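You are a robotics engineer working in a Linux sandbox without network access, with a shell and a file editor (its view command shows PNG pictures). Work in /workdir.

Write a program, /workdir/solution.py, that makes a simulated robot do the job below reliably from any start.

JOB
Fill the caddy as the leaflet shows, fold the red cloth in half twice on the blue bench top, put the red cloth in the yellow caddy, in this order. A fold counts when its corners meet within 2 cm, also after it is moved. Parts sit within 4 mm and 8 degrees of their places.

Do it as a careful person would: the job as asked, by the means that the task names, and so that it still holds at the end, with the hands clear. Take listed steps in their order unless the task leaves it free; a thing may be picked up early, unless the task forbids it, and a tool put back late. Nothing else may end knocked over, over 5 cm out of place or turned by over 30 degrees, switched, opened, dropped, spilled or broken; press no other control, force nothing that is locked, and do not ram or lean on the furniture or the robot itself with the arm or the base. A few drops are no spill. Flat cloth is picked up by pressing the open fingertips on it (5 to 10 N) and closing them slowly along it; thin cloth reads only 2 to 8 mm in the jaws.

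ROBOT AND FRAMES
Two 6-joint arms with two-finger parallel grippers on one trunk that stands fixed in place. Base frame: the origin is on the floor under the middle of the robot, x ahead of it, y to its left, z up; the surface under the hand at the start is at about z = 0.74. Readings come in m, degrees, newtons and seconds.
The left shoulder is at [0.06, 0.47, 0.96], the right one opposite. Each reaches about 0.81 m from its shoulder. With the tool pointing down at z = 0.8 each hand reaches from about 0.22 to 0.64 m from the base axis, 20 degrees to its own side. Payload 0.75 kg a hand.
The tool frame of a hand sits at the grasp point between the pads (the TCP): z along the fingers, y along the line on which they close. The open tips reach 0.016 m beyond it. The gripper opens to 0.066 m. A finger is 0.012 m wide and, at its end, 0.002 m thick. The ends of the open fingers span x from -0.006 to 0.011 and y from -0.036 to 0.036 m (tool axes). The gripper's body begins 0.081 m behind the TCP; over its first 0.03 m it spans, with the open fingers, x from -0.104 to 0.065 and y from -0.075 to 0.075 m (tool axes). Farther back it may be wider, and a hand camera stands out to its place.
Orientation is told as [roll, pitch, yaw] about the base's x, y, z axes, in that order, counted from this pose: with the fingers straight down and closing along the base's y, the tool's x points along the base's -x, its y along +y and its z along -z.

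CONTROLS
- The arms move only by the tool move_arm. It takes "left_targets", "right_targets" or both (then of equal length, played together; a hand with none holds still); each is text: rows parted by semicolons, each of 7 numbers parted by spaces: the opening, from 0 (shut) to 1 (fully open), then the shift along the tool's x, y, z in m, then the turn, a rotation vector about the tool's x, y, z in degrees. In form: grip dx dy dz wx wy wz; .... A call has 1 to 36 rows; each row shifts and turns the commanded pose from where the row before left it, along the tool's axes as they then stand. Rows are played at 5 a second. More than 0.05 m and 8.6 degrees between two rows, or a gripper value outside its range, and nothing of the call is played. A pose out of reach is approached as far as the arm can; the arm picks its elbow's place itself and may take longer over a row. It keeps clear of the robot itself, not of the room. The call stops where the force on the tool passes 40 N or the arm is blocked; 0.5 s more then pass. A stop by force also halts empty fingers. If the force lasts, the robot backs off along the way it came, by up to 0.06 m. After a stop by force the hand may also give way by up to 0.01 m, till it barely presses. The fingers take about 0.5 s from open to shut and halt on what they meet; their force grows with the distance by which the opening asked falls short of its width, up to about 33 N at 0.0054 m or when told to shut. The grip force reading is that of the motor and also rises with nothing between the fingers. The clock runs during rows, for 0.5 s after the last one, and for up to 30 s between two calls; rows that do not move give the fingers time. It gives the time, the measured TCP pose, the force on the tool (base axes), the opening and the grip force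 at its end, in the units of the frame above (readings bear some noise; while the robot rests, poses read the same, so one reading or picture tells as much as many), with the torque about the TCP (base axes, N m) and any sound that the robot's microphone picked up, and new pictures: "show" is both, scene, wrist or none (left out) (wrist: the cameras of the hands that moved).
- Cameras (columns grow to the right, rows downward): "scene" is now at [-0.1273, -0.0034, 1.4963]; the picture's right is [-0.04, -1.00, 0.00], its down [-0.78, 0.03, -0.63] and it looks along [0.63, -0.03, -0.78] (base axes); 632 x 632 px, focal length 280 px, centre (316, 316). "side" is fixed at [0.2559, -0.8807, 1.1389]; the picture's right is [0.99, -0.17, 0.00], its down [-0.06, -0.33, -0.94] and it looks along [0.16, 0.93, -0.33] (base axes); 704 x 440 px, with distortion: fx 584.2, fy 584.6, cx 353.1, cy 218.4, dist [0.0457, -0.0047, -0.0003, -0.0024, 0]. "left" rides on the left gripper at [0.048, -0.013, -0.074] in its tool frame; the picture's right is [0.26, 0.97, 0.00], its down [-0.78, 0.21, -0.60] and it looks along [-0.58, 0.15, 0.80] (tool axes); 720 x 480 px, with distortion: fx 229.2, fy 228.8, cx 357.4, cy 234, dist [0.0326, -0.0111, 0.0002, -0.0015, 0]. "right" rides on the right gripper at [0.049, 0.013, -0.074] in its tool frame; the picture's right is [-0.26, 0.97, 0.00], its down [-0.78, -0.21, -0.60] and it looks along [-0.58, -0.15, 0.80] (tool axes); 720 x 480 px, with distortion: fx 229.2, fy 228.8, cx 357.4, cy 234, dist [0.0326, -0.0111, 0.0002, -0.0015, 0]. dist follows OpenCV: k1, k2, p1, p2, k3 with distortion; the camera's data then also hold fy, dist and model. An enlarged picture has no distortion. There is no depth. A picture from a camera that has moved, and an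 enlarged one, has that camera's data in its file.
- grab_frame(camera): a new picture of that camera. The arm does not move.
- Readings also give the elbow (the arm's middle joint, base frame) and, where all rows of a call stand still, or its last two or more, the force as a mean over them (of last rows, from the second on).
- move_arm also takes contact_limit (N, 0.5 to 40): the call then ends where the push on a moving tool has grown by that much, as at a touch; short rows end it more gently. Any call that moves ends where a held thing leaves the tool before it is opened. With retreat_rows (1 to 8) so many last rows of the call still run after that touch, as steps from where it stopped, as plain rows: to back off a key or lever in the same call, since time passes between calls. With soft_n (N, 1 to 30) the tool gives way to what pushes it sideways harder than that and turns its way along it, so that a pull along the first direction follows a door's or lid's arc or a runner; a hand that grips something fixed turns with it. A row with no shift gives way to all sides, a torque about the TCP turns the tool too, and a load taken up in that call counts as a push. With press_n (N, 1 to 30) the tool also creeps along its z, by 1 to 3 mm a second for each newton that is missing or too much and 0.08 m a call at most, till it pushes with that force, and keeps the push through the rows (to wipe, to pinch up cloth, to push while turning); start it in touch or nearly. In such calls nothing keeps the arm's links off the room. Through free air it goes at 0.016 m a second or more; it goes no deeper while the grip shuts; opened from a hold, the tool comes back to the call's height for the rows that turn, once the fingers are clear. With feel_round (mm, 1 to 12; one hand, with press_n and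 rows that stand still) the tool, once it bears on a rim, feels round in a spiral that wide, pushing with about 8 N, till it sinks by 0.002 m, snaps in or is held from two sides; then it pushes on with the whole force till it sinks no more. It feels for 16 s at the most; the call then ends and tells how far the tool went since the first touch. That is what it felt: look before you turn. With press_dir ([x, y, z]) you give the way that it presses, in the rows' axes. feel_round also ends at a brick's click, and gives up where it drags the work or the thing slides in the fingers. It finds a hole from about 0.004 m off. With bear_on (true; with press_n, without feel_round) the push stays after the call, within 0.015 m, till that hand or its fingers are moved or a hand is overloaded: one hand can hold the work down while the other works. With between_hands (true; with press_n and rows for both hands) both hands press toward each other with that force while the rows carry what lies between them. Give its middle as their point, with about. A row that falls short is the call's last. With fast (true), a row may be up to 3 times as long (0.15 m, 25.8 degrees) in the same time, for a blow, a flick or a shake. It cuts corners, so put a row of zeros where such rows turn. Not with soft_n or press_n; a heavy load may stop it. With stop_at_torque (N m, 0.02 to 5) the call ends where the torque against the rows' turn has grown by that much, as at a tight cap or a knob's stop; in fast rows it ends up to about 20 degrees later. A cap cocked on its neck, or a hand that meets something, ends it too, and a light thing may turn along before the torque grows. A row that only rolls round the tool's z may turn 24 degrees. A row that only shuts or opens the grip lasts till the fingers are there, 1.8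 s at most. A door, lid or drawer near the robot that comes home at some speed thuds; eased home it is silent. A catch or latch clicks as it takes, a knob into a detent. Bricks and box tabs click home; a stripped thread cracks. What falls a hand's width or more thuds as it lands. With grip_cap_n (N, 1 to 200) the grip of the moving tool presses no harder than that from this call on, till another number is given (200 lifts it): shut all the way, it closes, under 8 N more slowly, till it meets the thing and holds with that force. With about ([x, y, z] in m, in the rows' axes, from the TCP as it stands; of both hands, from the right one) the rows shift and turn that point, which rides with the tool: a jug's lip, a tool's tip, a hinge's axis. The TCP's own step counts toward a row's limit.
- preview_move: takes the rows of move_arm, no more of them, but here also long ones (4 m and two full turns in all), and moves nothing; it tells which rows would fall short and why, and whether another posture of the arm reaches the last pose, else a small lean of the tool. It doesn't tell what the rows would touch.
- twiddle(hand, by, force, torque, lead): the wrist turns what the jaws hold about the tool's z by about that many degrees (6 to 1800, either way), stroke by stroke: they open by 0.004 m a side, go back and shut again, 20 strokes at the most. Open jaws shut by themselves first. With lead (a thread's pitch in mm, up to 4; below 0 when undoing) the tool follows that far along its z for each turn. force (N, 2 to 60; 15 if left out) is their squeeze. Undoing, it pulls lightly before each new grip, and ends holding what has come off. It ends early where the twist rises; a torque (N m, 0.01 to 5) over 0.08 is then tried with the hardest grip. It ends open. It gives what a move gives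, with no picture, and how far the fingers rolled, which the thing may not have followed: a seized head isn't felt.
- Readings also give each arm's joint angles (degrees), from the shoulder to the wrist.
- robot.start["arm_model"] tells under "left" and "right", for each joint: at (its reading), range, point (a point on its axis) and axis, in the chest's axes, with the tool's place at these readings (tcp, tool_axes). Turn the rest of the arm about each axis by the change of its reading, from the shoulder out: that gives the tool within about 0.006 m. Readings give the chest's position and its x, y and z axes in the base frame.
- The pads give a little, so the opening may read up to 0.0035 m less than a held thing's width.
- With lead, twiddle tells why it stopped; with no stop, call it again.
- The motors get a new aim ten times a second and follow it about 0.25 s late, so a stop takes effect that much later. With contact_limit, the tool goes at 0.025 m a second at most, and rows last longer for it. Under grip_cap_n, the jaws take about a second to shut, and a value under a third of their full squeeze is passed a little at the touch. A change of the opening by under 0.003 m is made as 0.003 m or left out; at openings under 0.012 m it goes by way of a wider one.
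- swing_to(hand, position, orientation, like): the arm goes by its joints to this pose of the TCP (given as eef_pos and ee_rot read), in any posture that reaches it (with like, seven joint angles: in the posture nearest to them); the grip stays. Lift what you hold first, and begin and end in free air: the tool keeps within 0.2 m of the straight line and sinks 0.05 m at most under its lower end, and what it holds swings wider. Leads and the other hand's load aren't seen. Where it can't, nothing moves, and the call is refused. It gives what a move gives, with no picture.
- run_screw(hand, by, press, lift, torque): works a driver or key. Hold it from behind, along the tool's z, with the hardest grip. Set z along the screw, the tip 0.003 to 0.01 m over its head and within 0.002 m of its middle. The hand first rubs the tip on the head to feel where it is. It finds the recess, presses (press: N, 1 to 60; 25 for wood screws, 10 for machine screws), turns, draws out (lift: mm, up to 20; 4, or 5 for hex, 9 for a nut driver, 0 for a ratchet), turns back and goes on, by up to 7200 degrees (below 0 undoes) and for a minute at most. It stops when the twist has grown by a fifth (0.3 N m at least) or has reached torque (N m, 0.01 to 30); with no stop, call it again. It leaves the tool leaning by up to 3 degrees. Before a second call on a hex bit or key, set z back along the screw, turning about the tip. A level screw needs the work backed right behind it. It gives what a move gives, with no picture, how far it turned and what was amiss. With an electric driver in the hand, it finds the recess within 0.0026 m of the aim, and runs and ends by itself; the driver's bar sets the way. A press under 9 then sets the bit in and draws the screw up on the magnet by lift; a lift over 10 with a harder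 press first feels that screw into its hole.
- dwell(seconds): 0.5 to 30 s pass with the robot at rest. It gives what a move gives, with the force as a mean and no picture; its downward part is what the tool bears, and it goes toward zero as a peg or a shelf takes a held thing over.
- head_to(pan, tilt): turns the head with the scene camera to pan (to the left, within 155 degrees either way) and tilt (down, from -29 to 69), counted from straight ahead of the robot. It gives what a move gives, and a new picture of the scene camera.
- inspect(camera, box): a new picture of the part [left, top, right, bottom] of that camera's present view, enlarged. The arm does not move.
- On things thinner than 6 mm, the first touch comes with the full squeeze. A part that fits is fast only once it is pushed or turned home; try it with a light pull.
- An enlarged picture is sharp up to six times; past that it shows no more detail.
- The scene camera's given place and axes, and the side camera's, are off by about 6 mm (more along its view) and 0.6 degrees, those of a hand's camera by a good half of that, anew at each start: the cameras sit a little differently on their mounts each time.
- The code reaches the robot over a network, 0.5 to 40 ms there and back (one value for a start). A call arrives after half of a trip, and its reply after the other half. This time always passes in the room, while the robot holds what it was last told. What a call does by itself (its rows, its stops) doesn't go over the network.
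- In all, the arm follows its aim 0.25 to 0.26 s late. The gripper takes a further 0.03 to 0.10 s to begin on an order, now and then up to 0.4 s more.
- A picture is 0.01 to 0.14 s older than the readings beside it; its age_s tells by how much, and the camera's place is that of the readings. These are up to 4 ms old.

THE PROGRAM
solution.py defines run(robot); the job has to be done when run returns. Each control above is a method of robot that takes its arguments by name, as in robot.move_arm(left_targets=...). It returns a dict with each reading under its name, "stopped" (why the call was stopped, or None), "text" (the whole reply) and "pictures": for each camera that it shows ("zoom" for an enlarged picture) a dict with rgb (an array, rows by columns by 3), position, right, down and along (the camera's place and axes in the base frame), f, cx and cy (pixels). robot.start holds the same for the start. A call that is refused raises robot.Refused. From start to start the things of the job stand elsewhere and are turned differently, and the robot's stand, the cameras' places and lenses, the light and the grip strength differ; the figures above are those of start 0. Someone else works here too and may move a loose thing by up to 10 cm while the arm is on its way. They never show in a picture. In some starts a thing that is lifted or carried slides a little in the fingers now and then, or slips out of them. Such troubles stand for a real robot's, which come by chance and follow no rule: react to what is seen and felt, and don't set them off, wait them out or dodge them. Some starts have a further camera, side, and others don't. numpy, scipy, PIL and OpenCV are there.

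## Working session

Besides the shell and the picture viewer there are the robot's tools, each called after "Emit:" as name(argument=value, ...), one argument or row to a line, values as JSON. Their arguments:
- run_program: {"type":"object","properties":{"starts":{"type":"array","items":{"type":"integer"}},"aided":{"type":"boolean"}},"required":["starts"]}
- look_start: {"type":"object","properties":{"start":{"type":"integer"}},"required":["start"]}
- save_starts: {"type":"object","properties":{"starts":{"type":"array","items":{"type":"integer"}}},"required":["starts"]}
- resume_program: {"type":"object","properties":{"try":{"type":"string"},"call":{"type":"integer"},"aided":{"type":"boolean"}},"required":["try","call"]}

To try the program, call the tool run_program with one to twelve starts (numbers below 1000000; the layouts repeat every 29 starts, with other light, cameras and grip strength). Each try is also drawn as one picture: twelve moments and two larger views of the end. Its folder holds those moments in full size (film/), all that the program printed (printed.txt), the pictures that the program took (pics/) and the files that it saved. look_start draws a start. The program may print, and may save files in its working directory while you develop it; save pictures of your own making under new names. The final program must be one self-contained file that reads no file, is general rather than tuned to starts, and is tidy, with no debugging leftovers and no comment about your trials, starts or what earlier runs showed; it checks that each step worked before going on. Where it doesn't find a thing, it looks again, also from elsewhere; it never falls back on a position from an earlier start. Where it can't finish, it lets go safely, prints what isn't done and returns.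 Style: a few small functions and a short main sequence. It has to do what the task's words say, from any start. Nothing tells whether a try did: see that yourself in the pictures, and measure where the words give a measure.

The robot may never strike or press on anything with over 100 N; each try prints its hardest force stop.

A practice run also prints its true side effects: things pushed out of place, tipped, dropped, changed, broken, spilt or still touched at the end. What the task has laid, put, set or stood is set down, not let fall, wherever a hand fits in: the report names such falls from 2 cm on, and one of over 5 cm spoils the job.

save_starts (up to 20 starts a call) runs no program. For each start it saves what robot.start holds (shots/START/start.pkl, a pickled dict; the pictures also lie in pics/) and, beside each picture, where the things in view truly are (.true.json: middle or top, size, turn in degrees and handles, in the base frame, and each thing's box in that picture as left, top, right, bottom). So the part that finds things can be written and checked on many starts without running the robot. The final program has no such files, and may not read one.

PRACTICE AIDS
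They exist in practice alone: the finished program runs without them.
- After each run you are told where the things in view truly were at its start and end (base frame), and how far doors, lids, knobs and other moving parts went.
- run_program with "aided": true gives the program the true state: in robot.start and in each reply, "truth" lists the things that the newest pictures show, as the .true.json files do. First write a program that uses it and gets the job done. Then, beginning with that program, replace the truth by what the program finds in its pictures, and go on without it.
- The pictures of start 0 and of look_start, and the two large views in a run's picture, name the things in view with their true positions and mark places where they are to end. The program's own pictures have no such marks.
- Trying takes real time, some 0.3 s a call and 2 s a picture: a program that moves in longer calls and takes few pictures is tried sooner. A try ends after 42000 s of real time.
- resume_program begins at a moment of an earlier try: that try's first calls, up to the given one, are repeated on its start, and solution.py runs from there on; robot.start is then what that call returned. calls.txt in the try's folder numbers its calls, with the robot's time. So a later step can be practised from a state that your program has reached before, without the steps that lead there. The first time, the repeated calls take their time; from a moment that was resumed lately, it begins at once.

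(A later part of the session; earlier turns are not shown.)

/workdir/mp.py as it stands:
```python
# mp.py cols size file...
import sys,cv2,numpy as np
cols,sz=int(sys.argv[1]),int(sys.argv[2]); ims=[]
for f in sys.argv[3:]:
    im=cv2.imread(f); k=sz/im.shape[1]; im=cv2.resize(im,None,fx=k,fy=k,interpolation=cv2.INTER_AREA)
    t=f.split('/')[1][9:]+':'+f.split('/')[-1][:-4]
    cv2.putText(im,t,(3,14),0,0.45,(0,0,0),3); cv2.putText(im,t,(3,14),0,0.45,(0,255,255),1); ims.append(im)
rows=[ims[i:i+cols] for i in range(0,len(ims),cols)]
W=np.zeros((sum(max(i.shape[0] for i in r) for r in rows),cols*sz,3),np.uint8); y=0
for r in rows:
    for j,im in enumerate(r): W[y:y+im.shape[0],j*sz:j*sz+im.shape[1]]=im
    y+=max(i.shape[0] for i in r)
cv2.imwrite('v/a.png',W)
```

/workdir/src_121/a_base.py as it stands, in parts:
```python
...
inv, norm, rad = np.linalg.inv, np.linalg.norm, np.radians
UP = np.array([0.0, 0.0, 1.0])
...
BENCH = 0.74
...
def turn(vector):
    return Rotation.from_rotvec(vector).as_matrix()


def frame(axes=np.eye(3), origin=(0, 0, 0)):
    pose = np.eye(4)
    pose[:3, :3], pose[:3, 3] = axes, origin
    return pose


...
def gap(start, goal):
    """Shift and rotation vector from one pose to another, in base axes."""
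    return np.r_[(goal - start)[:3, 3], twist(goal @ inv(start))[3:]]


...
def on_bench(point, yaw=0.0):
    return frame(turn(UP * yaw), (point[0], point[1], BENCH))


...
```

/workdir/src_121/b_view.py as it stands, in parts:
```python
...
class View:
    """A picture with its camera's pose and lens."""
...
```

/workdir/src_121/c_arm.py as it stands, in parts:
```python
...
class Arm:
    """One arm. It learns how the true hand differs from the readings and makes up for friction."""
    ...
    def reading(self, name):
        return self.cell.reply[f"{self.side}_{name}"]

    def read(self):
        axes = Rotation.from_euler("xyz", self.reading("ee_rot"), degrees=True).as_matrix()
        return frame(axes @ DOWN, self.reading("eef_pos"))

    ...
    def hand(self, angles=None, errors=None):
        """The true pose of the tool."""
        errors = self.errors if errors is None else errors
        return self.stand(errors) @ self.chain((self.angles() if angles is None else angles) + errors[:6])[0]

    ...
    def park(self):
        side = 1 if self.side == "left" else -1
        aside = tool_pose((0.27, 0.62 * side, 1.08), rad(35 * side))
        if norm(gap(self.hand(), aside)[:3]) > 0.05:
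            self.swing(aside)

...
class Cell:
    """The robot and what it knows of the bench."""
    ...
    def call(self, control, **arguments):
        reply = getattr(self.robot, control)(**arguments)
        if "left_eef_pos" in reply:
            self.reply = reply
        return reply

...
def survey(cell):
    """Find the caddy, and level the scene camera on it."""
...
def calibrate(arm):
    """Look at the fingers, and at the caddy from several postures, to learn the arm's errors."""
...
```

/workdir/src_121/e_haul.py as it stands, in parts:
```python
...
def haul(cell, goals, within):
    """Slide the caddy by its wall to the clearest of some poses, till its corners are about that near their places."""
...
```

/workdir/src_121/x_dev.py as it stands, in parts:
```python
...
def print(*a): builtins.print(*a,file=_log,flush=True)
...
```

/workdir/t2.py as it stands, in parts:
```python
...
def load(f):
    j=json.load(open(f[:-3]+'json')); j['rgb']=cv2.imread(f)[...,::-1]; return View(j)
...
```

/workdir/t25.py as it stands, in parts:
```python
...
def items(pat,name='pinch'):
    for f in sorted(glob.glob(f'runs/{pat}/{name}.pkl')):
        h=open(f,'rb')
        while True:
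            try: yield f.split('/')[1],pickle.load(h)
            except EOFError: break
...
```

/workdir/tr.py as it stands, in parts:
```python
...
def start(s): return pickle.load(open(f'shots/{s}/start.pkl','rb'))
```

```bash
cd /workdir && cat src/x_resume.py rq.py mk.sh src/x_dev.py src/x_dev2.py
```

```text
_run=run
def run(robot):
    if robot.start['time_s']<1: return _run(robot)
    cell,kw=again(robot)
    for a in cell.arms: a.grip=1
    V.update(kw.get('V',{}))
    try: exec(kw['do'])
    except Exception:
        import traceback; print(traceback.format_exc()[-600:])
# rq.py 'do' run:save[:V] ... : write the queue and tell the calls to resume from
import sys,os,glob
jobs=[]
for spec in sys.argv[2:]:
    name,save,*v=spec.split(':',2)
    t=[float(l.split()[2]) for l in open(f'runs/{name}/log.txt') if l.startswith(f'SAVE {save} ')][0]
    c=[l.split()[0] for l in open(f'runs/{name}/calls.txt') if l[0].isdigit() and 'swing_to' in l and abs(float(l.split()[1])-t)<.11]
    print(name,'call',c[-1]); jobs.append((name,dict(file=save,do=sys.argv[1],V=eval('dict(%s)'%''.join(v)))))
open('queue.txt','w').write(repr(jobs))
for f in glob.glob('q/*'): os.remove(f)
#!/bin/bash
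cd /workdir; cat src/a_base.py src/b_view.py src/b_item.py src/c_arm.py $(for f in "$@"; do echo src/$f.py; done) > solution.py; python3 -m py_compile solution.py; date
import pickle
np.set_printoptions(precision=3,suppress=True,linewidth=170)
TRUTH={}
import builtins
_log=open('log.txt','w')
def print(*a): builtins.print(*a,file=_log,flush=True)
_call=Cell.call
def _note(r):
    for t in r.get('truth') or []: TRUTH[t['name']+('T' if 'top' in t else '')]=t
def _spy(self,control,**a):
    r=_call(self,control,**a); _note(r)
    if r.get('stopped'): print('STOP',r['time_s'],r['stopped'][:90],[(r[s+'_eef_pos'],r[s+'_force']) for s in ('left','right') if s+' hand' in r['stopped']])
    extra=[l for l in r['text'].split('\n') if not l.startswith(('left_','right_','time_s','chest','head pan','truth','left joints','right joints','stopped','stops so')) and l.strip()]
    if extra and control in ('move_arm','swing_to'): print('TEXT',r.get('time_s'),' | '.join(extra)[:260])
    return r
Cell.call=_spy
U=np.repeat([1e3,57.3],3)
LAYS=np.array([[0.455, -0.2, 0.384, 0.258], [0.51, -0.227, 0.398, 0.266], [0.509, -0.284, 0.399, 0.239], [0.534, -0.249, 0.385, 0.236], [0.44, -0.045, 0.404, 0.432], [0.511, -0.257, 0.401, 0.272], [0.56, -0.494, 0.455, 0.02], [0.455, -0.35, 0.384, 0.06], [0.557, -0.21, 0.459, 0.298], [0.496, -0.358, 0.41, 0.104], [0.455, -0.2, 0.41, 0.204], [0.471, -0.299, 0.384, 0.208], [0.474, -0.45, 0.415, 0.072], [0.505, -0.15, 0.447, 0.284], [0.455, -0.3, 0.387, 0.146], [0.487, -0.394, 0.405, 0.165], [0.507, -0.344, 0.383, 0.118], [0.455, -0.2, 0.415, 0.232], [0.51, -0.259, 0.407, 0.264], [0.481, -0.324, 0.418, 0.088], [0.539, -0.256, 0.397, 0.171], [0.447, -0.406, 0.377, 0.079], [0.526, -0.317, 0.388, 0.114], [0.48, -0.354, 0.385, 0.134], [0.483, -0.216, 0.386, 0.219],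 [0.455, -0.2, 0.403, 0.221], [0.473, -0.22, 0.414, 0.266], [0.488, -0.237, 0.413, 0.227], [0.565, -0.34, 0.419, 0.154]])
def layout():
    return int(np.argmin(norm(LAYS-[*TRUTH['yellow caddy']['centre'][:2],*TRUTH['red cloth']['centre'][:2]],axis=1)))
def say(arm,tag='',goal=None):
    H=arm.hand()
    print(tag,arm.side[0],'t',arm.cell.reply['time_s'],H[:3,3],'' if goal is None else (gap(goal,H)*U).round(1),'F',arm.reading('force'),'gap',arm.reading('finger_gap'),arm.reading('gripper_force'))
def to_scene(cell):
    t=TRUTH['yellow caddy']; return cell.caddy@inv(frame(turn(UP*rad(t['yaw'])),(*t['centre'][:2],BENCH)))
def cloth_old(cell,tag='',pic=True):
    if not hasattr(cell,'cbox'):
        m=np.array(TRUTH['red cloth']['centre']); cell.cbox=m+np.array([[-.2,.25,0],[.2,-.25,0],[.2,.25,.12],[-.2,-.25,0]])
    if pic: cell.scene(cell.cbox)
    t=TRUTH['red cloth']; c=apply(cell.G,t['own_corners'])
    print(tag,'cloth',(c-[0,0,.74]).__mul__(1000).round().astype(int).tolist(),t['top_z'],t.get('lies_open')); return c

def guarded(f):
    def run(robot):
        try: f(robot)
        except Exception:
            import traceback; print(traceback.format_exc()[-700:])
    return run
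N={'purple':'purple capped bottle','blue':'blue capped bottle','green':'green capped bottle','red':'red capped bottle','spirit':'small spirit bottle','thermometer':'thermometer case','marker':'black labelling marker'}
D=[]
def keep(tag,v,arm,part,**more):
    D.append(dict(tag=tag,k=part.name,rgb=cv2.imencode('.png',v.rgb.astype(np.uint8))[1],pose=v.pose,focal=v.focal,centre=v.centre,dist=v.dist,hand=arm.hand(),truth=dict(TRUTH.get(N[part.name],{})),caddy=arm.cell.caddy,**more))
    pickle.dump(D[-1],open('d.pkl','ab'))
def err(cell,part,pose):
    t=TRUTH.get(N[part.name])
    if not t: return ''
    return ((apply(pose,UP*part.height/2)-apply(cell.G,t['centre']))*1e3).round(1),round((np.degrees(heading(pose[:,0])-heading(cell.G[:,0]))-t['yaw']+90+180)%360-180),t['tilt']
def again(robot):
    """pop the next queued experiment and rebuild the cell of its try"""
    import os,types
    jobs=eval(open('/workdir/queue.txt').read())
    here=np.array(robot.start['left_joint angles']); t=robot.start['time_s']
    for i,(name,kw) in enumerate(jobs):
        if not any(abs(float(l.split()[1])-t)<.11 and 'swing_to' in l for l in open(f'/workdir/runs/{name}/calls.txt') if l[0].isdigit()): continue
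        try: os.close(os.open(f'/workdir/q/{i}',os.O_CREAT|os.O_EXCL)); break
        except FileExistsError: pass
    print('JOB',i,name,kw)
    s=pickle.load(open(f"/workdir/runs/{kw.pop('state',name)}/{kw.pop('file','state')}.pkl","rb"))
    first=s.get('start') or pickle.load(open(f"/workdir/shots/{name.split('start')[1]}/start.pkl",'rb'))
    cell=Cell(types.SimpleNamespace(start=first)); cell.robot,cell.reply,cell.first,cell.more=robot,robot.start,first,s.get('more',{}); _note(first)
    cell.caddy,cell.G,cell.scene_error=s['caddy'],s['G'],s['se']
    for a,e in zip(cell.arms,s['errors']): a.errors,a.doubt,a.aim,a.leaning=e; a.grip=.45
    cell.lenses['scene']=View(cell.call('head_to',pan=s.get('pan',0),tilt=50)['pictures']['scene'])
    return cell,kw
V=dict(off=.0035,tilt=6,most=41,skip=0,tab=.024,gx=.06,hz=.003,hn=4,ex=.008,ey=.002)
def own(cell): return apply(cell.G, TRUTH['red cloth']['own_corners'])
def spread(c): return int(round(1e3*max(norm(a-b) for a in c for b in c)))
def mm(x): return (np.array(x)*1e3).round().astype(int).tolist()
def cloth_truth(cell,tag,seen=None,pic=False,F=None):
    if not TRUTH: return
    if pic:
        m=apply(cell.G,TRUTH['red cloth']['centre']); t=cell.left.tip(); m=(m+t)/2 if t[2]<1.06 else m; m[2]=.8; cell.scene(m+np.array([[-.15,.25,-.06],[.15,-.25,0],[.15,.2,.14],[-.15,-.25,-.06]]))
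    c=own(cell); t=TRUTH['red cloth']
    print('C',tag,cell.reply['time_s'],mm(c[0]-[0,0,BENCH]),'rel',mm(c[1:]-c[0]),'S',spread(c),'pairs',spread(c[[0,3]]),spread(c[[1,2]]),t['top_z'],t['lies_open'],
      '' if F is None else ('inF',mm(apply(inv(F),c)[:,:2].mean(0)),mm(apply(inv(F),apply(cell.G,t['corners']))[:,:2])))
    if seen is not None: print('  seen',mm((seen.corners-apply(cell.G,t['corners'])[[np.argmin(norm(apply(cell.G,t['corners'])-k,axis=1)) for k in seen.corners]])[:,:2]),'box-own',mm((seen.corner(0)-c[0])[:2]),mm((seen.corner(1)-c[1])[:2]),'size',mm([seen.depth,seen.width]),round(np.degrees(heading(seen.ahead))))
def intool(arm):
    if TRUTH: print('  tool',mm(apply(inv(arm.hand()@TIP),own(arm.cell))),arm.reading('finger_gap'),arm.reading('gripper_force'))
def caddy_truth(cell,pose):
    if not TRUTH: return
    t=TRUTH['yellow caddyT']; T=cell.G@frame(turn(UP*rad(t['yaw'])),(*t['top'][:2],BENCH))@frame(origin=(.028,0,0))
    print('caddy',T[:2,3],t['yaw'],'off plan',(gap(pose,T)*U).round()[[0,1,5]],'seen',(gap(T,cell.caddy)*U).round()[[0,1,5]],[np.r_[e[0],e[2]].round().astype(int).tolist() for p in PARTS for e in [err(cell,p,seat(T,p))] if e])
def begin(robot,arms=(0,1)):
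    cell=Cell(robot); _note(robot.start); k=layout(); survey(cell); cell.G=to_scene(cell)
    for i in arms: calibrate(cell.arms[i]); cell.arms[i].park()
    return cell,k
def save(cell,name='state'):
    if not TRUTH: return
    cell.clear(); cell.left.swing(tool_pose((0.27,0.62,1.085),rad(35))); print('SAVE',name,cell.reply['time_s']); pickle.dump(dict(start=getattr(cell,'first',cell.robot.start),more=getattr(cell,'more',{}),errors=[(a.errors,a.doubt,a.aim,a.leaning) for a in cell.arms],caddy=cell.caddy,G=cell.G,se=cell.scene_error,pan=round(cell.reply['head pan, tilt'][0]/10)*10),open(name+'.pkl','wb'))
def start_no(robot):
    import glob
    for f in glob.glob('/workdir/shots/*/start.pkl'):
        s=pickle.load(open(f,'rb'))
        if s['left_joint angles']==robot.start['left_joint angles'] and np.allclose(s['pictures']['scene']['position'],robot.start['pictures']['scene']['position'],atol=1e-5): return int(f.split('/')[-2])
    return -1
def inF(cell,tag,F,pic=False):
    if not TRUTH: return
    if pic: cell.scene(apply(F,[[-.18,.03,0],[.05,-.42,0],[.05,.03,.2],[-.18,-.42,0]]))
    c=apply(inv(F),own(cell)); print('F',tag,mm(c[[0,3,1,2]]),'d',mm((c[[0,3]].mean(0)-c[[1,2]].mean(0))[:2]),'S',spread(c),cell.left.reading('finger_gap'))
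def ab(cell,poses):
    if not TRUTH: return
    cell.view=cell.scene(box_round(cell.cloth.outline,.04)); c=own(cell); out=[]
    for arm,n,f in ((cell.left,0,3),(cell.right,1,2)):
        u=unit(c[f]-c[n]); t=arm.tip(); out.append(np.array([(t-c[n])@u,(c[f]-t)@u]))
    return np.array(out)
def pack(v): return dict(rgb=cv2.imencode('.png',v.rgb.astype(np.uint8))[1],pose=v.pose,focal=v.focal,centre=v.centre,dist=v.dist)
def pinch_note(cell,poses,A):
    if not TRUTH: return
    C=ab(cell,poses)
    print('Q',*[f"| t{np.degrees(np.arccos(-poses[a][2,2])):.0f} {mm(A[i,0]-A[i,1])} {mm(A[i]-C[i])} ={mm(C[i,0]-C[i,1])} g{a.reading('finger_gap')*1e4:.0f}" for i,a in enumerate(poses)])
    pickle.dump(dict(before=pack(cell.cloth.view),after=pack(cell.view),tips=[a.tip() for a in poses],own=own(cell),A=A,C=C,gaps=[a.reading('finger_gap') for a in poses]),open('pinch.pkl','ab'))
def lnote(cell,tag):
    if not TRUTH: return
    cell.scene([[.28,-.03,.74],[.6,-.03,.74],[.55,.25,.92],[.28,.25,.74]]); c=own(cell); l,r=cell.left.tip(),cell.right.tip()
    print('L',tag,'left',mm(c[0]-l),mm(c[3]-l),'right',mm(c[1]-r),mm(c[2]-r),'pairs',spread(c[[0,3]]),spread(c[[1,2]]),'bend',[round(float(a.bend(a.hand())),2) for a in cell.arms])
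```

Emit:
save_starts(
  starts=[238,227,236],
)

```text
shots/238: start.pkl, pics/000_scene.true.json, pics/000_right.true.json, pics/000_left.true.json, pics/000_side.true.json
shots/227: start.pkl, pics/000_scene.true.json, pics/000_right.true.json, pics/000_left.true.json, pics/000_side.true.json
shots/236: start.pkl, pics/000_scene.true.json, pics/000_right.true.json, pics/000_left.true.json, pics/000_side.true.json
```

```bash
cd /workdir && cat > src/l1.py <<'E'
import types
def fresh(robot,n):
    first=pickle.load(open(f"/workdir/shots/{n}/start.pkl",'rb'))
    cell=Cell(types.SimpleNamespace(start=first)); cell.robot,cell.reply,cell.first=robot,robot.start,first
    for a in cell.arms: a.aim=a.read(); a.stopped=True; a.grip=.7
    cell.lenses['scene']=View(cell.call('head_to',pan=0,tilt=50)['pictures']['scene'])
    survey(cell); t=TRUTH['yellow caddyT']; cell.G=cell.caddy@inv(frame(turn(UP*rad(t['yaw'])),(*t['top'][:2],BENCH))@frame(origin=(.028,0,0)))
    return cell
E
cat > src/l2.py <<'E'
_mv=Arm.move
def mv(self,*goals,**o):
    if len(goals)<20: return _mv(self,*goals,**o)
    for i in range(0,len(goals),6):
        _mv(self,*goals[i:i+6],**o); self.cell.call('grab_frame',camera='scene')
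        print(i,self.cell.reply['time_s'],(gap(goals[min(i+5,len(goals)-1)],self.hand())*U).round(1),self.reading('force'),self.reading('finger_gap'),TRUTH['yellow caddyT']['top'],TRUTH['yellow caddyT']['yaw'],[TRUTH[N[k]]['centre'][2] for k in ('red','purple','marker')],self.reading('joint angles'))
Arm.move=mv
@guarded
def run(robot):
    cell=fresh(robot,238); calibrate(cell.right); cell.right.park()
    haul(cell,[cell.G@on_bench((.56,-.494),rad(119))],.026)
E
./mk.sh d_fill e_haul f_fold x_dev x_dev2 g_main l1 l2
```

```text
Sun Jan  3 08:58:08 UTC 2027
```

Emit:
resume_program(
  try="122_start238",
  call=591,
  aided=true,
)

```text
start 238: the program ran to its end; ended at 719 s after 58 calls; force stops 0; side effects: none; picture: runs/127_start238/film.png
truly, at the start (base frame, m): red capped bottle middle [0.347, -0.332, 0.782], turned 48.0 degrees; green capped bottle middle [0.399, -0.254, 0.782], turned -22.0 degrees; blue capped bottle middle [0.354, -0.482, 0.782], turned -89.0 degrees; purple capped bottle middle [0.318, -0.593, 0.782], turned -29.0 degrees; small spirit bottle middle [0.311, -0.209, 0.785], turned -120.0 degrees; thermometer case middle [0.661, -0.174, 0.807], turned -106.0 degrees; black labelling marker middle [0.674, -0.128, 0.807], turned -106.0 degrees; red cloth middle [0.455, 0.02, 0.741], its own corners [[0.285, 0.205, 0.741], [0.318, -0.176, 0.742], [0.616, -0.159, 0.741], [0.583, 0.221, 0.741]], 100% lying open; blue bench top top [0.61, -0.095, 0.74], turned -90.0 degrees; yellow caddy top [0.574, -0.519, 0.745], turned 119.0 degrees; yellow caddy middle [0.56, -0.494, 0.757], turned 119.0 degrees; pen stand middle [0.667, -0.151, 0.755], turned -106.0 degrees
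truly, at the end (base frame, m): red capped bottle middle [0.623, -0.379, 0.787], turned 12.0 degrees; green capped bottle middle [0.58, -0.397, 0.787], turned -67.0 degrees; blue capped bottle middle [0.536, -0.414, 0.787], turned -105.0 degrees; purple capped bottle middle [0.492, -0.434, 0.787], turned -4.0 degrees; small spirit bottle middle [0.458, -0.449, 0.789], turned -166.0 degrees; thermometer case middle [0.438, -0.476, 0.807], turned -132.0 degrees; black labelling marker middle [0.425, -0.444, 0.808], turned -130.0 degrees; red cloth middle [0.596, -0.518, 0.754], its own corners [[0.553, -0.616, 0.751], [0.564, -0.611, 0.746], [0.558, -0.628, 0.747], [0.562, -0.628, 0.749]], 28% lying open; blue bench top top [0.61, -0.095, 0.74], turned -90.0 degrees; yellow caddy top [0.581, -0.535, 0.745], turned 113.0 degrees
```

```bash
cd /workdir && cat runs/126*/log.txt | cut -c1-230
```

```text
cat: 'runs/126*/log.txt': No such file or directory
```

```bash
cd /workdir && cat runs/127*/log.txt | cut -c1-230
```

```text
fingers right 1.0 [-0.6  2.3  6.   0.2  0.1  0.1]
calib right 179 [ 13.9 -11.4   0.1  -0.1   1.8  -0.4]
calib right 168 [ 7.  -1.5  2.2  0.1  1.1 -0.4]
calib right 147 [ 0.8 -0.3  0.1  0.2  0.2 -0.1]
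calib right 184 [ 1.1 -0.6  0.1  0.1  0.2  0. ]
over 160 0.3
goal [ 0.574 -0.504] [np.int64(0)]
haul 1.31 30 [-0.037  0.122  0.029] [0. 0.] [ 0.574 -0.504] 119
calib right 124 [ 0.3  1.9  0.4 -0.2 -0.1 -0.2]
wall r t 683.3 [ 0.352 -0.013  0.765] [ 1.1 -0.7 -4.1 -0.2 -0.1 -0.3] F [0.1, 0.2, 6.4] gap 0.0037 32.4
0 685.0 [-5.9  0.5 -6.4 -0.4  0.9  1. ] [8.9, 19.1, -10.4] 0.0037 [0.35, -0.159, 0.746] 0.0 [0.788, 0.788, 0.808] [58.0, 47.0, 0.0, 74.2, -1.2, 58.0, 57.5]
6 686.9 [ 0.6 -2.6 -1.5 -0.1 -0.1 -0.2] [9.4, 15.7, -11.1] 0.0037 [0.366, -0.197, 0.748] -1.0 [0.788, 0.791, 0.813] [54.0, 42.5, 0.0, 82.1, -2.0, 53.9, 55.1]
12 688.6 [-0.5  2.4  0.2  0.2  0.2 -0.4] [9.9, 14.6, -11.0] 0.0037 [0.376, -0.227, 0.75] -1.0 [0.788, 0.792, 0.813] [50.6, 39.6, 0.0, 87.5, -1.6, 51.3, 51.7]
18 690.4 [ 0.6 -0.8  0.  -0.1 -0.3  0.4] [9.6, 13.2, -11.0] 0.0037 [0.391, -0.265, 0.749] -1.0 [0.788, 0.791, 0.813] [46.5, 36.6, 0.0, 93.5, -2.2, 48.1, 47.2]
24 692.2 [ 0.4  0.4 -0.5 -0.1  0.4 -1.1] [7.6, 11.2, -11.4] 0.0037 [0.395, -0.299, 0.75] 4.0 [0.788, 0.789, 0.809] [43.4, 33.1, 0.0, 100.6, -1.6, 45.1, 39.2]
30 694.0 [-1.4 -1.7  0.1 -0.3 -0.1 -0.9] [7.7, 10.7, -10.7] 0.0037 [0.401, -0.336, 0.751] 15.0 [0.789, 0.789, 0.809] [40.9, 27.5, 0.0, 111.6, -2.4, 39.5, 25.1]
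36 695.9 [ 0.5 -0.2  1.   0.2  0.  -0.6] [7.0, 7.6, -10.7] 0.004 [0.414, -0.369, 0.751] 26.0 [0.789, 0.789, 0.808] [36.3, 23.1, 0.0, 119.8, -1.5, 35.4, 7.4]
42 697.6 [ 0.6 -0.5 -0.  -0.2 -0.1  0.5] [7.7, 5.8, -11.2] 0.004 [0.431, -0.402, 0.75] 39.0 [0.789, 0.788, 0.808] [30.2, 19.9, 0.0, 126.4, -2.3, 32.2, -11.1]
48 699.4 [ 0.5 -0.4 -0.3  0.5  0.  -0.1] [8.7, 3.5, -11.5] 0.004 [0.45, -0.431, 0.75] 51.0 [0.788, 0.788, 0.808] [21.7, 17.7, 0.0, 130.7, -1.2, 29.8, -31.9]
54 701.2 [ 2.2 -1.2 -0.3 -0.4 -0.5 -0.1] [8.4, 1.6, -9.1] 0.0037 [0.474, -0.456, 0.75] 64.0 [0.788, 0.788, 0.808] [12.8, 17.2, 0.0, 131.8, -3.0, 29.0, -51.3]
60 703.0 [ 1.2  0.   5.5  0.2 -0.1  0.2] [-11.2, -1.3, -1.5] 0.004 [0.495, -0.479, 0.753] 75.0 [0.789, 0.791, 0.812] [3.4, 17.3, 0.0, 129.7, -1.5, 31.3, -74.1]
66 704.8 [ 2.6  1.4  0.  -0.1 -0.6 -0.1] [-10.8, 1.3, -0.3] 0.004 [0.521, -0.498, 0.75] 86.0 [0.788, 0.788, 0.808] [-4.0, 20.7, 0.0, 124.8, -2.1, 32.3, -92.8]
72 706.6 [ 1.3  0.5  0.3  0.2 -0.1 -0.6] [-9.4, 0.3, -0.8] 0.0043 [0.544, -0.516, 0.75] 97.0 [0.788, 0.788, 0.808] [-10.1, 24.5, 0.0, 117.3, -1.7, 36.5, -110.7]
78 708.4 [-0.5  0.1 -0.2 -0.1 -0.1  0.5] [-9.6, 4.1, 0.3] 0.005 [0.568, -0.529, 0.749] 107.0 [0.788, 0.788, 0.808] [-14.1, 29.1, 0.0, 108.5, -2.0, 40.7, -127.6]
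84 709.6 [-0.6  0.9  0.8  0.1  0.  -0.2] [-10.0, 4.6, 0.0] 0.005 [0.58, -0.534, 0.75] 112.0 [0.788, 0.789, 0.809] [-15.4, 31.7, 0.0, 103.1, -1.9, 43.6, -134.2]
hauled r t 709.6 [ 0.484 -0.595  0.774] [-0.6  0.9  4.8  0.1  0.  -0.2] F [-10.0, 4.6, 0.0] gap 0.005 32.4
led 5 r t 711.2 [ 0.486 -0.598  0.773] [ 1.5 -2.   3.7 -0.2 -0.1  4.9] F [-8.4, 3.4, 0.1] gap 0.0059 33.1
caddy [ 0.584 -0.52 ] 113.0 off plan [ 10. -15.  -6.] seen [ 5. -1.  1.] [[0, 0, 0, 0], [0, -1, 0, 0], [-1, 0, 0, 0], [-1, 0, 0, 0], [0, 1, 0, 0], [0, 0, 0, 0], [-1, 0, 0, 1]]
```

```bash
cd /workdir && python3 - <<'E'
import glob,re,numpy as np
R=[]
for f in glob.glob('runs/1[012]*/log.txt'):
    w=None
    for l in open(f):
        m=re.match(r'(wall|hauled) r t \S+ \[.*?\] \[(.*?)\]',l)
        if m:
            z=float(m[2].split()[2])
            if m[1]=='wall': w=z
            elif w is not None: R.append((w,z))
R=np.array(R); print(len(R)); print(np.percentile(R,[0,5,25,50,75,95,100],axis=0).T, np.percentile(R[:,1]-R[:,0],[0,5,25,50,75,95,100]))
E
grep -l "left the tool; .*trying again" runs/*/log.txt runs/*/printed.txt | wc -l; grep -h "Stopped" runs/*/log.txt runs/*/printed.txt | cut -c1-70 | sort | uniq -c | sort -rn | head -30
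```

```text
240
[[-8.    -4.7   -3.3   -2.1   -1.2    1.405  3.7  ]
 [-4.    -1.705  0.4    2.15   3.5    4.905  6.5  ]] [-1.6    0.     2.     3.95   5.725  8.705 13.5  ]
14
     65 Stopped, because 'END'. Not done: fold the cloth, put the cloth in the
     12 Stopped, because END. Not done: fold the cloth, put the cloth in the c
     11 Stopped, because 'END'. Not done: put the cloth in the caddy, check it
      6 Stopped, because END. Not done: put the cloth in the caddy, check it a
      5 Stopped, because stopped in row 6 (left hand): the force on the tool p
      3 Stopped, because the thermometer isn't seen standing anywhere. Not don
      3 Stopped, because the thermometer is lying. Not done: fill the caddy, f
      3 Stopped, because the step 'Brink' doesn't work. Not done: fold the clo
      3 Stopped, because the marker is lying. Not done: fill the caddy, fold t
      3 Stopped, because the cloth is out of shape. Not done: fold the cloth, 
      3 Stopped, because stopped in row 7 (left hand): the force on the tool p
      2 Stopped, because the thermometer isn't in its hole. Not done: fill the
      2 Stopped, because the step 'lay in' doesn't work. Not done: put the clo
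      2 Stopped, because the marker isn't in its hole. Not done: fill the cadd
      2 Stopped, because the left hand can't reach [ 0.43 -0.03  0.94]. Not do
      2 Stopped, because the caddy doesn't slide to its place. Not done: put t
      2 Stopped, because stopped in row 5 (left hand): the force on the tool p
      1 Stopped, because the step 'turn cloth' doesn't work. Not done: put the
      1 Stopped, because the step 'first fold' doesn't work. Not done: fold th
      1 Stopped, because the spirit isn't seen standing anywhere. Not done: fi
      1 Stopped, because the red isn't seen standing anywhere. Not done: fill 
      1 Stopped, because the red isn't in its hole. Not done: fill the caddy, 
      1 Stopped, because the left hand can't reach [ 0.51 -0.04  0.94]. Not do
      1 Stopped, because the left hand can't reach [ 0.42 -0.04  0.94]. Not do
      1 Stopped, because the green isn't seen standing anywhere. Not done: fil
      1 Stopped, because stopped in row 9 (left hand): the force on the tool p
      1 Stopped, because stopped in row 4 (left hand): the force on the tool p
      1 Stopped, because stopped in row 11 (left hand): the force on the tool 
      1 Stopped, because stopped in row 10 (left hand): the force on the tool 
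      1 Stopped, because stopped in row 1 (right hand): the held thing left th
```

Emit:
look_start(
  start=236,
)

```text
time_s: 0.0
left_eef_pos: [0.4262, 0.3802, 1.0298]
left_ee_rot: [0.3, 0.6, 0.0]
left_force: [0.7, 0.3, 0.1]
left_torque: [0.0, -0.01, 0.02]
left_finger_gap: 0.066
left_gripper_force: 0.0
left_joint angles: [13.8, 4.0, 0.0, 90.9, -0.1, 85.8, 13.8]
left_elbow: [0.138, 0.4511, 1.255]
right_eef_pos: [0.2871, -0.0423, 1.0814]
right_ee_rot: [-0.7, 0.3, 0.1]
right_force: [0.6, 0.9, 0.3]
right_torque: [-0.02, 0.02, -0.01]
right_finger_gap: 0.066
right_gripper_force: 0.0
right_joint angles: [62.0, 29.9, 0.0, 42.4, 0.0, 108.4, 61.9]
right_elbow: [0.154, -0.2922, 1.1901]
chest position: [0.0001, -0.0, 0.96]
chest axes: [[1.0, -0.0002, 0.0], [0.0002, 1.0, 0.0], [0.0, 0.0, 1.0]]
head pan, tilt: [14.2, 55.1]
pictures: runs/128_start236/pics/000_scene.png, runs/128_start236/pics/000_right.png, runs/128_start236/pics/000_left.png, runs/128_start236/pics/000_side.png
```

```bash
cd /workdir && P=runs/128_start236/pics; python3 mp.py 2 760 shots/236/pics/000_scene.png shots/236/pics/000_side.png; python3 -c "
import json
for t in json.load(open('shots/236/pics/000_scene.true.json')): print({k:v for k,v in t.items() if k!='box'})" | cut -c1-420; ls -d runs/*start{4,33,62,91,120} 2>/dev/null
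```

```text
runs/004_start4
runs/007_start33
runs/007_start4
runs/009_start4
runs/015_start4
runs/016_start4
runs/017_start4
runs/018_start4
runs/019_start4Traceback (most recent call last):
  File "<string>", line 3, in <module>
    for t in json.load(open('shots/236/pics/000_scene.true.json')): print({k:v for k,v in t.items() if k!='box'})
                                                                                          ^^^^^^^
AttributeError: 'str' object has no attribute 'items'
```

View /workdir/v/a.png

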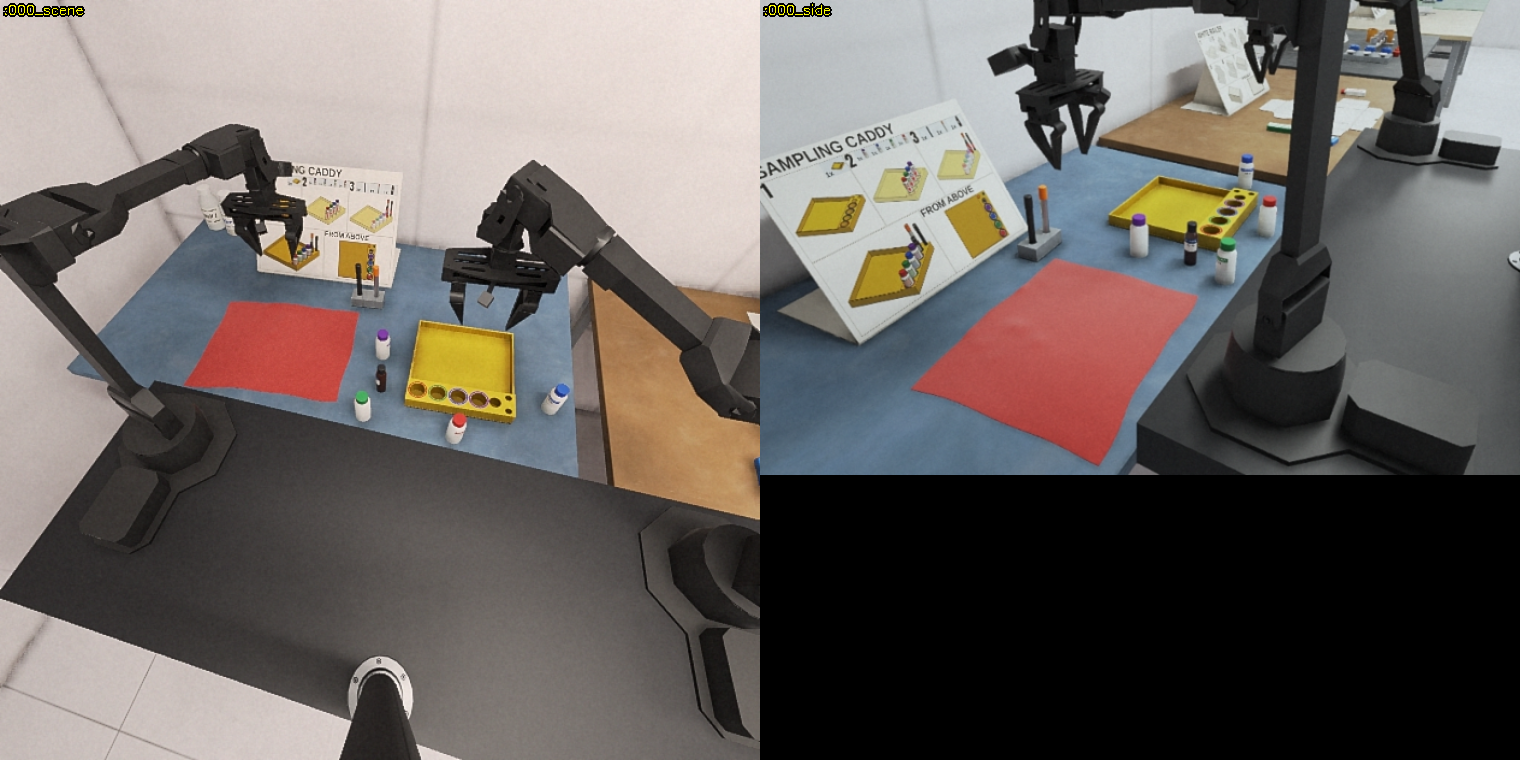

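```bash
cd /workdir && for f in $(grep -l "left the tool; .*trying again" runs/*/log.txt runs/*/printed.txt); do echo "== $f"; grep -B9 -A12 "left the tool; .*trying again" $f | grep -E "^(STOP|TEXT|take|loc|Stopped|plan)" | cut -c1-190; done
```

```text
== runs/018_start45/log.txt
loc red [ 0.246 -0.389  0.739] True (array([-0.2,  0.8, -0.5]), -1, 0)
plan right [ 0.372 -0.391  0.745] [ 0.  0. 59.]
take red right 0.97 [-0.6  0.6 -1.5 -0.1 -0.1 -0. ]
STOP 176.7 stopped in row 6 (right hand): the held thing left the tool; the commanded pose is now the measured one
loc red [ 0.247 -0.39   0.739] True (array([ 0.1,  1.2, -0.3]), -1, 0)
plan right [ 0.372 -0.391  0.745] [ 0. 20. 80.]
take red right 0.97 [-0.  -0.3 -3.  -0.1 -0.2 -0. ]
loc spirit [ 0.298 -0.341  0.739] False (array([ 0.6,  1.1, -1.6]), 1, 0)
plan right [ 0.455 -0.29   0.745] [  0.  30. 272.]
take spirit right 0.72 [ 0.8 -0.1 -0.4  0.2  0.2  0. ]
STOP 239.5 stopped in row 5 (right hand): the held thing left the tool; the commanded pose is now the measured one
loc spirit [ 0.299 -0.341  0.738] False (array([ 0.7, -0.1, -2.5]), 0, 0)
plan right [ 0.455 -0.29   0.745] [  0.  60. 302.]
take spirit right 0.77 [ 2.4 -0.9 -0.7 -0.2 -0.7 -0. ]
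loc spirit [ 0.299 -0.341  0.738] False (array([ 0.9,  0.4, -2.3]), 0, 0)
plan right [ 0.455 -0.29   0.745] [  0. 140. 382.]
take spirit right 0.79 [ 5.6  1.4 -0.8  0.1 -0.6  0. ]
== runs/094_start71/log.txt
loc spirit [0.485 0.019 0.739] (array([ 0.4,  0. , -1.2]), -14, 0)
plan right [ 0.581 -0.25   0.745] [20. 50. 60.]
take spirit right 0.81 [ 0.5 -1.4 -2.2 -0.5 -0.2  0. ]
STOP 171.6 stopped in row 5 (right hand): the held thing left the tool; the commanded pose is now the measured one
loc thermometer [0.65  0.047 0.741] (array([ 4.8,  1.1, -3.1]), -178, 0)
plan left [ 0.32 -0.14  0.74] [ 46. 320. 290.]
take thermometer left 0.81 [-0.4 18.2 12.3  0.2 -0.3  0. ]
== runs/094_start75/log.txt
loc thermometer [ 0.282 -0.117  0.745] (array([-2.9,  3.4,  5.6]), -152, 0)
plan right [ 0.565 -0.282  0.745] [ 0. 60.  0.]
take thermometer right 0.86 [ 3.3 -6.1  0.9  0.4 -0.6  0. ]
STOP 378.2 stopped in row 5 (right hand): the held thing left the tool; the commanded pose is now the measured one
loc thermometer [ 0.283 -0.117  0.744] (array([-2.5,  3.4,  4.4]), -155, 0)
plan right [ 0.565 -0.282  0.745] [ 0. 60.  0.]
take thermometer right 0.83 [ 2.3 -5.9  3.4  0.4 -0.6  0. ]
== runs/096_start113/log.txt
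loc green [ 0.301 -0.07   0.741] (array([-0.1, -0.4,  1.6]), 84, 0)
plan right [ 0.57  -0.279  0.745] [ 0. 60. 20.]
take green right 0.96 [ 2.2  0.5 -1.9  0.1 -0.2  0. ]
STOP 142.9 stopped in row 5 (right hand): the held thing left the tool; the commanded pose is now the measured one
loc green [ 0.302 -0.072  0.74 ] (array([0.6, 0.3, 0.1]), 85, 0)
plan right [ 0.57  -0.279  0.745] [ 0. 60. 20.]
take green right 0.96 [ 1.5  0.6 -0.7  0.1 -0.2  0. ]
== runs/096_start114/log.txt
loc thermometer [0.626 0.016 0.743] (array([ 1. ,  0.6, -1.3]), -177, 0)
plan left [ 0.34 -0.16  0.74] [ 46. 320. 290.]
take thermometer left 0.8 [-7.9  6.1  1.9  0.8  0.3 -0. ]
STOP 237.6 stopped in row 5 (left hand): the held thing left the tool; the commanded pose is now the measured one
loc thermometer [0.626 0.015 0.744] (array([ 0.9,  0.8, -1. ]), -173, 0)
plan left [ 0.34 -0.16  0.74] [ 46. 320. 290.]
take thermometer left 0.8 [-7.4  6.2  1.5  0.7  0.1 -0. ]
== runs/097_start121/log.txt
loc spirit [ 0.254 -0.142  0.74 ] (array([ 0.4,  0.8, -1. ]), -124, 0)
plan right [ 0.444 -0.149  0.745] [ 0. 60. 40.]
take spirit right 0.69 [-1.7  0.1  0.9  0.1 -0.2  0. ]
STOP 208.7 stopped in row 5 (right hand): the held thing left the tool; the commanded pose is now the measured one
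loc spirit [ 0.254 -0.141  0.739] (array([ 1.5,  1. , -1.6]), -120, 0)
plan right [ 0.444 -0.149  0.745] [ 0. 60. 40.]
take spirit right 0.75 [-1.2  2.1  1.6  1.5 -0.7  0. ]
== runs/097_start122/log.txt
loc spirit [ 0.316 -0.208  0.739] (array([ 0.9,  3.2, -1.9]), -151, 0)
plan right [ 0.45  -0.445  0.745] [ 0. 50.  0.]
take spirit right 0.72 [ 0.1  3.2  1.7  0.2 -0.3 -0. ]
STOP 185.0 stopped in row 7 (right hand): the held thing left the tool; the commanded pose is now the measured one
loc spirit [ 0.315 -0.207  0.739] (array([ 0.8,  3.6, -1.7]), -154, 0)
plan right [ 0.45  -0.445  0.745] [ 0. 50.  0.]
take spirit right 0.72 [ 0.2  2.9  0.4 -0.3 -0.3 -0. ]
== runs/097_start132/log.txt
loc spirit [ 0.298 -0.325  0.738] (array([ 1.4,  0.9, -2.2]), 38, 0)
plan right [ 0.525 -0.464  0.745] [ 0. 30. 30.]
take spirit right 0.78 [-1.3  0.6  1.3 -0.4 -0.1 -0. ]
STOP 172.3 stopped in row 6 (right hand): the held thing left the tool; the commanded pose is now the measured one
loc spirit [ 0.299 -0.325  0.74 ] (array([ 0.1,  1.4, -0.7]), 39, 0)
plan right [ 0.525 -0.464  0.745] [ 0. 30. 30.]
take spirit right 0.79 [ 0.   0.1 -0.3 -0.4 -0.4  0. ]
STOP 187.8 stopped in row 6 (right hand): the held thing left the tool; the commanded pose is now the measured one
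TEXT 188.9 heard: crash
== runs/110_start28/log.txt
loc spirit [ 0.334 -0.26   0.739] (array([ 0.9,  0. , -1.7]), 1, 0)
plan right [ 0.463 -0.437  0.745] [ 0. 40.  0.]
take spirit right 0.72 [ 0.2  0.9  1.6  0.3 -0.7 -0. ]
STOP 186.7 stopped in row 7 (right hand): the held thing left the tool; the commanded pose is now the measured one
loc spirit [ 0.335 -0.261  0.738] (array([ 1. , -0.3, -2.5]), -5, 0)
plan right [ 0.463 -0.437  0.745] [ 0. 40.  0.]
take spirit right 0.75 [ 0.1  1.1  3.   0.4 -0.9 -0. ]
== runs/110_start3/log.txt
loc thermometer [ 0.438 -0.124  0.745] (array([-3.3,  1.6,  5.4]), 166, 0)
plan right [ 0.397 -0.258  0.745] [ 0. 40. 30.]
take thermometer right 0.9 [ 1.8 -1.4  1.2  0.1 -0.4 -0. ]
STOP 257.7 stopped in row 6 (right hand): the held thing left the tool; the commanded pose is now the measured one
loc thermometer [ 0.441 -0.125  0.744] (array([-1.8,  1.6,  4.4]), 164, 0)
plan right [ 0.397 -0.258  0.745] [ 0. 40. 30.]
take thermometer right 0.91 [ 1.2 -1.3  1.8  0.2 -0.4 -0. ]
STOP 275.0 stopped in row 6 (right hand): the held thing left the tool; the commanded pose is now the measured one
loc thermometer [ 0.442 -0.123  0.746] (array([-3.1,  2.1,  6.1]), 177, 0)
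plan right [ 0.397 -0.258  0.745] [ 0. 40. 30.]
take thermometer right 0.87 [ 2.2 -1.8  0.4 -0.  -0.3  0. ]
== runs/115_start152/log.txt
loc red [ 0.375 -0.157  0.74 ] (array([0.6, 1.5, 0.6]), 84, 0)
plan right [ 0.365 -0.446  0.745] [ 0. 40.  0.]
take red right 0.9 [-2.9 -2.2 -1.5 -0.2  0.  -0. ]
STOP 143.6 stopped in row 5 (right hand): the held thing left the tool; the commanded pose is now the [([0.3733, -0.1711, 0.8698], [4.5, 3.3, 1.7])]
loc red [ 0.377 -0.156  0.742] (array([-0.2,  1.9,  2.2]), 83, 0)
plan right [ 0.365 -0.446  0.745] [ 0. 40.  0.]
take red right 0.94 [-1.4 -2.9 -5.6 -0.3  0.2 -0. ]
== runs/117_start196/log.txt
loc red [ 0.298 -0.305  0.739] (array([ 0.6, -1.2, -0.6]), -163, 0)
plan right [ 0.44  -0.202  0.745] [ 0. 30. 40.]
take red right 0.95 [-0.2  0.5 -1.5  0.  -0.2 -0. ]
STOP 147.7 stopped in row 9 (right hand): the held thing left the tool; the commanded pose is now the [([0.2976, -0.3065, 0.9347], [-1.1, 0.0, -0.3])]
== runs/121_start223/log.txt
loc thermometer [ 0.574 -0.327  0.744] (array([ 2. , -0.4, -0.2]), -165, 0)
plan right [ 0.458 -0.348  0.745] [ 0. 20. 20.]
take thermometer right 0.71 [-2.3 -0.1  4.3  0.1 -0.3 -0. ]
STOP 258.0 stopped in row 5 (right hand): the held thing left the tool; the commanded pose is now the [([0.5656, -0.3407, 0.9192], [8.2, 2.1, 2.7])]
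loc thermometer [ 0.574 -0.327  0.744] (array([ 1.8,  0.2, -0.2]), -165, 0)
plan right [ 0.458 -0.348  0.745] [ 0. 20. 20.]
take thermometer right 0.68 [-2.1 -0.3  4.4  0.1 -0.4  0. ]
== runs/122_start227/printed.txt
Stopped, because the green isn't seen standing anywhere. Not done: fill the caddy, fold the cloth, put the cloth in the caddy, check it all.
```

```bash
cd /workdir && tail -25 runs/122_start227/calls.txt; ls runs/122_start227/pics/*.png | tail -12
```

```text
99 103.6 s move_arm
100 105.8 s swing_to
101 105.9 s inspect
102 105.9 s inspect
103 106.2 s inspect
104 106.6 s inspect
105 109.4 s swing_to
106 110.4 s move_arm
107 110.4 s inspect
108 111.6 s move_arm
109 112.4 s move_arm
110 114.6 s move_arm
111 117.2 s move_arm
112 118.3 s move_arm
113 120.2 s move_arm
114 122.8 s swing_to
115 122.8 s inspect
116 125.8 s swing_to
117 125.8 s inspect
118 128.4 s swing_to
119 131.0 s swing_to
120 131.0 s inspect
121 133.9 s swing_to
122 134.6 s move_arm
123 135.5 s move_arm
runs/122_start227/pics/082_zoom.png
runs/122_start227/pics/091_zoom.png
runs/122_start227/pics/093_zoom.png
runs/122_start227/pics/095_zoom.png
runs/122_start227/pics/118_zoom.png
runs/122_start227/pics/119_zoom.png
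runs/122_start227/pics/120_zoom.png
runs/122_start227/pics/121_zoom.png
runs/122_start227/pics/125_zoom.png
runs/122_start227/pics/134_zoom.png
runs/122_start227/pics/137_zoom.png
runs/122_start227/pics/140_zoom.png
```

```bash
cd /workdir && cat t50.py; cat ed.py; P=runs/122_start227/pics; python3 mp.py 3 520 $P/134_zoom.png $P/137_zoom.png $P/140_zoom.png
```

```text
import sys,pickle,types
src=''.join(open(f'/workdir/src/{n}.py').read() for n in 'a_base b_view b_item c_arm d_fill e_haul f_fold'.split())
exec(src)
np.set_printoptions(precision=3,suppress=True,linewidth=170)
def unpack(d):
    v=View.__new__(View); v.rgb=cv2.imdecode(d['rgb'],1).astype(np.float32); v.pose=v.told=d['pose']; v.focal=d['focal']; v.centre=d['centre']; v.dist=d['dist']; return v
def loads(f):
    f=open(f,'rb')
    while True:
        try: yield pickle.load(f)
        except EOFError: return
if __name__=='__main__':
  for s in sys.argv[1:]:
    for d in loads(f'runs/{s}/pinch.pkl'):
        c=Cloth(unpack(d['before'])); print(s,c.corners[:,:2].tolist())
        for near,far,side in ((0,3,1),(1,2,-1)):
            outward,farward=c.leftward*side,unit(c.corners[far]-c.corners[near])
            p=c.corners[[near,far]].mean(0)-outward*.036
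            print(side,(c.rim(p,farward)-p)@farward,(c.rim(p,-farward)-p)@farward)
        cv2.imwrite('v/a.png',c.view.rgb[...,::-1])
def sub(f,a,b,n=1):
    f=f'/workdir/src/{f}.py'; s=open(f).read(); assert s.count(a)>=1,(f,a); open(f,'w').write(s.replace(a,b,n))
def cut(f,a,b,new):
    f=f'/workdir/src/{f}.py'; s=open(f).read(); i=s.index(a); j=s.index(b,i+1) if b else len(s); open(f,'w').write(s[:i]+new+s[j:])
```

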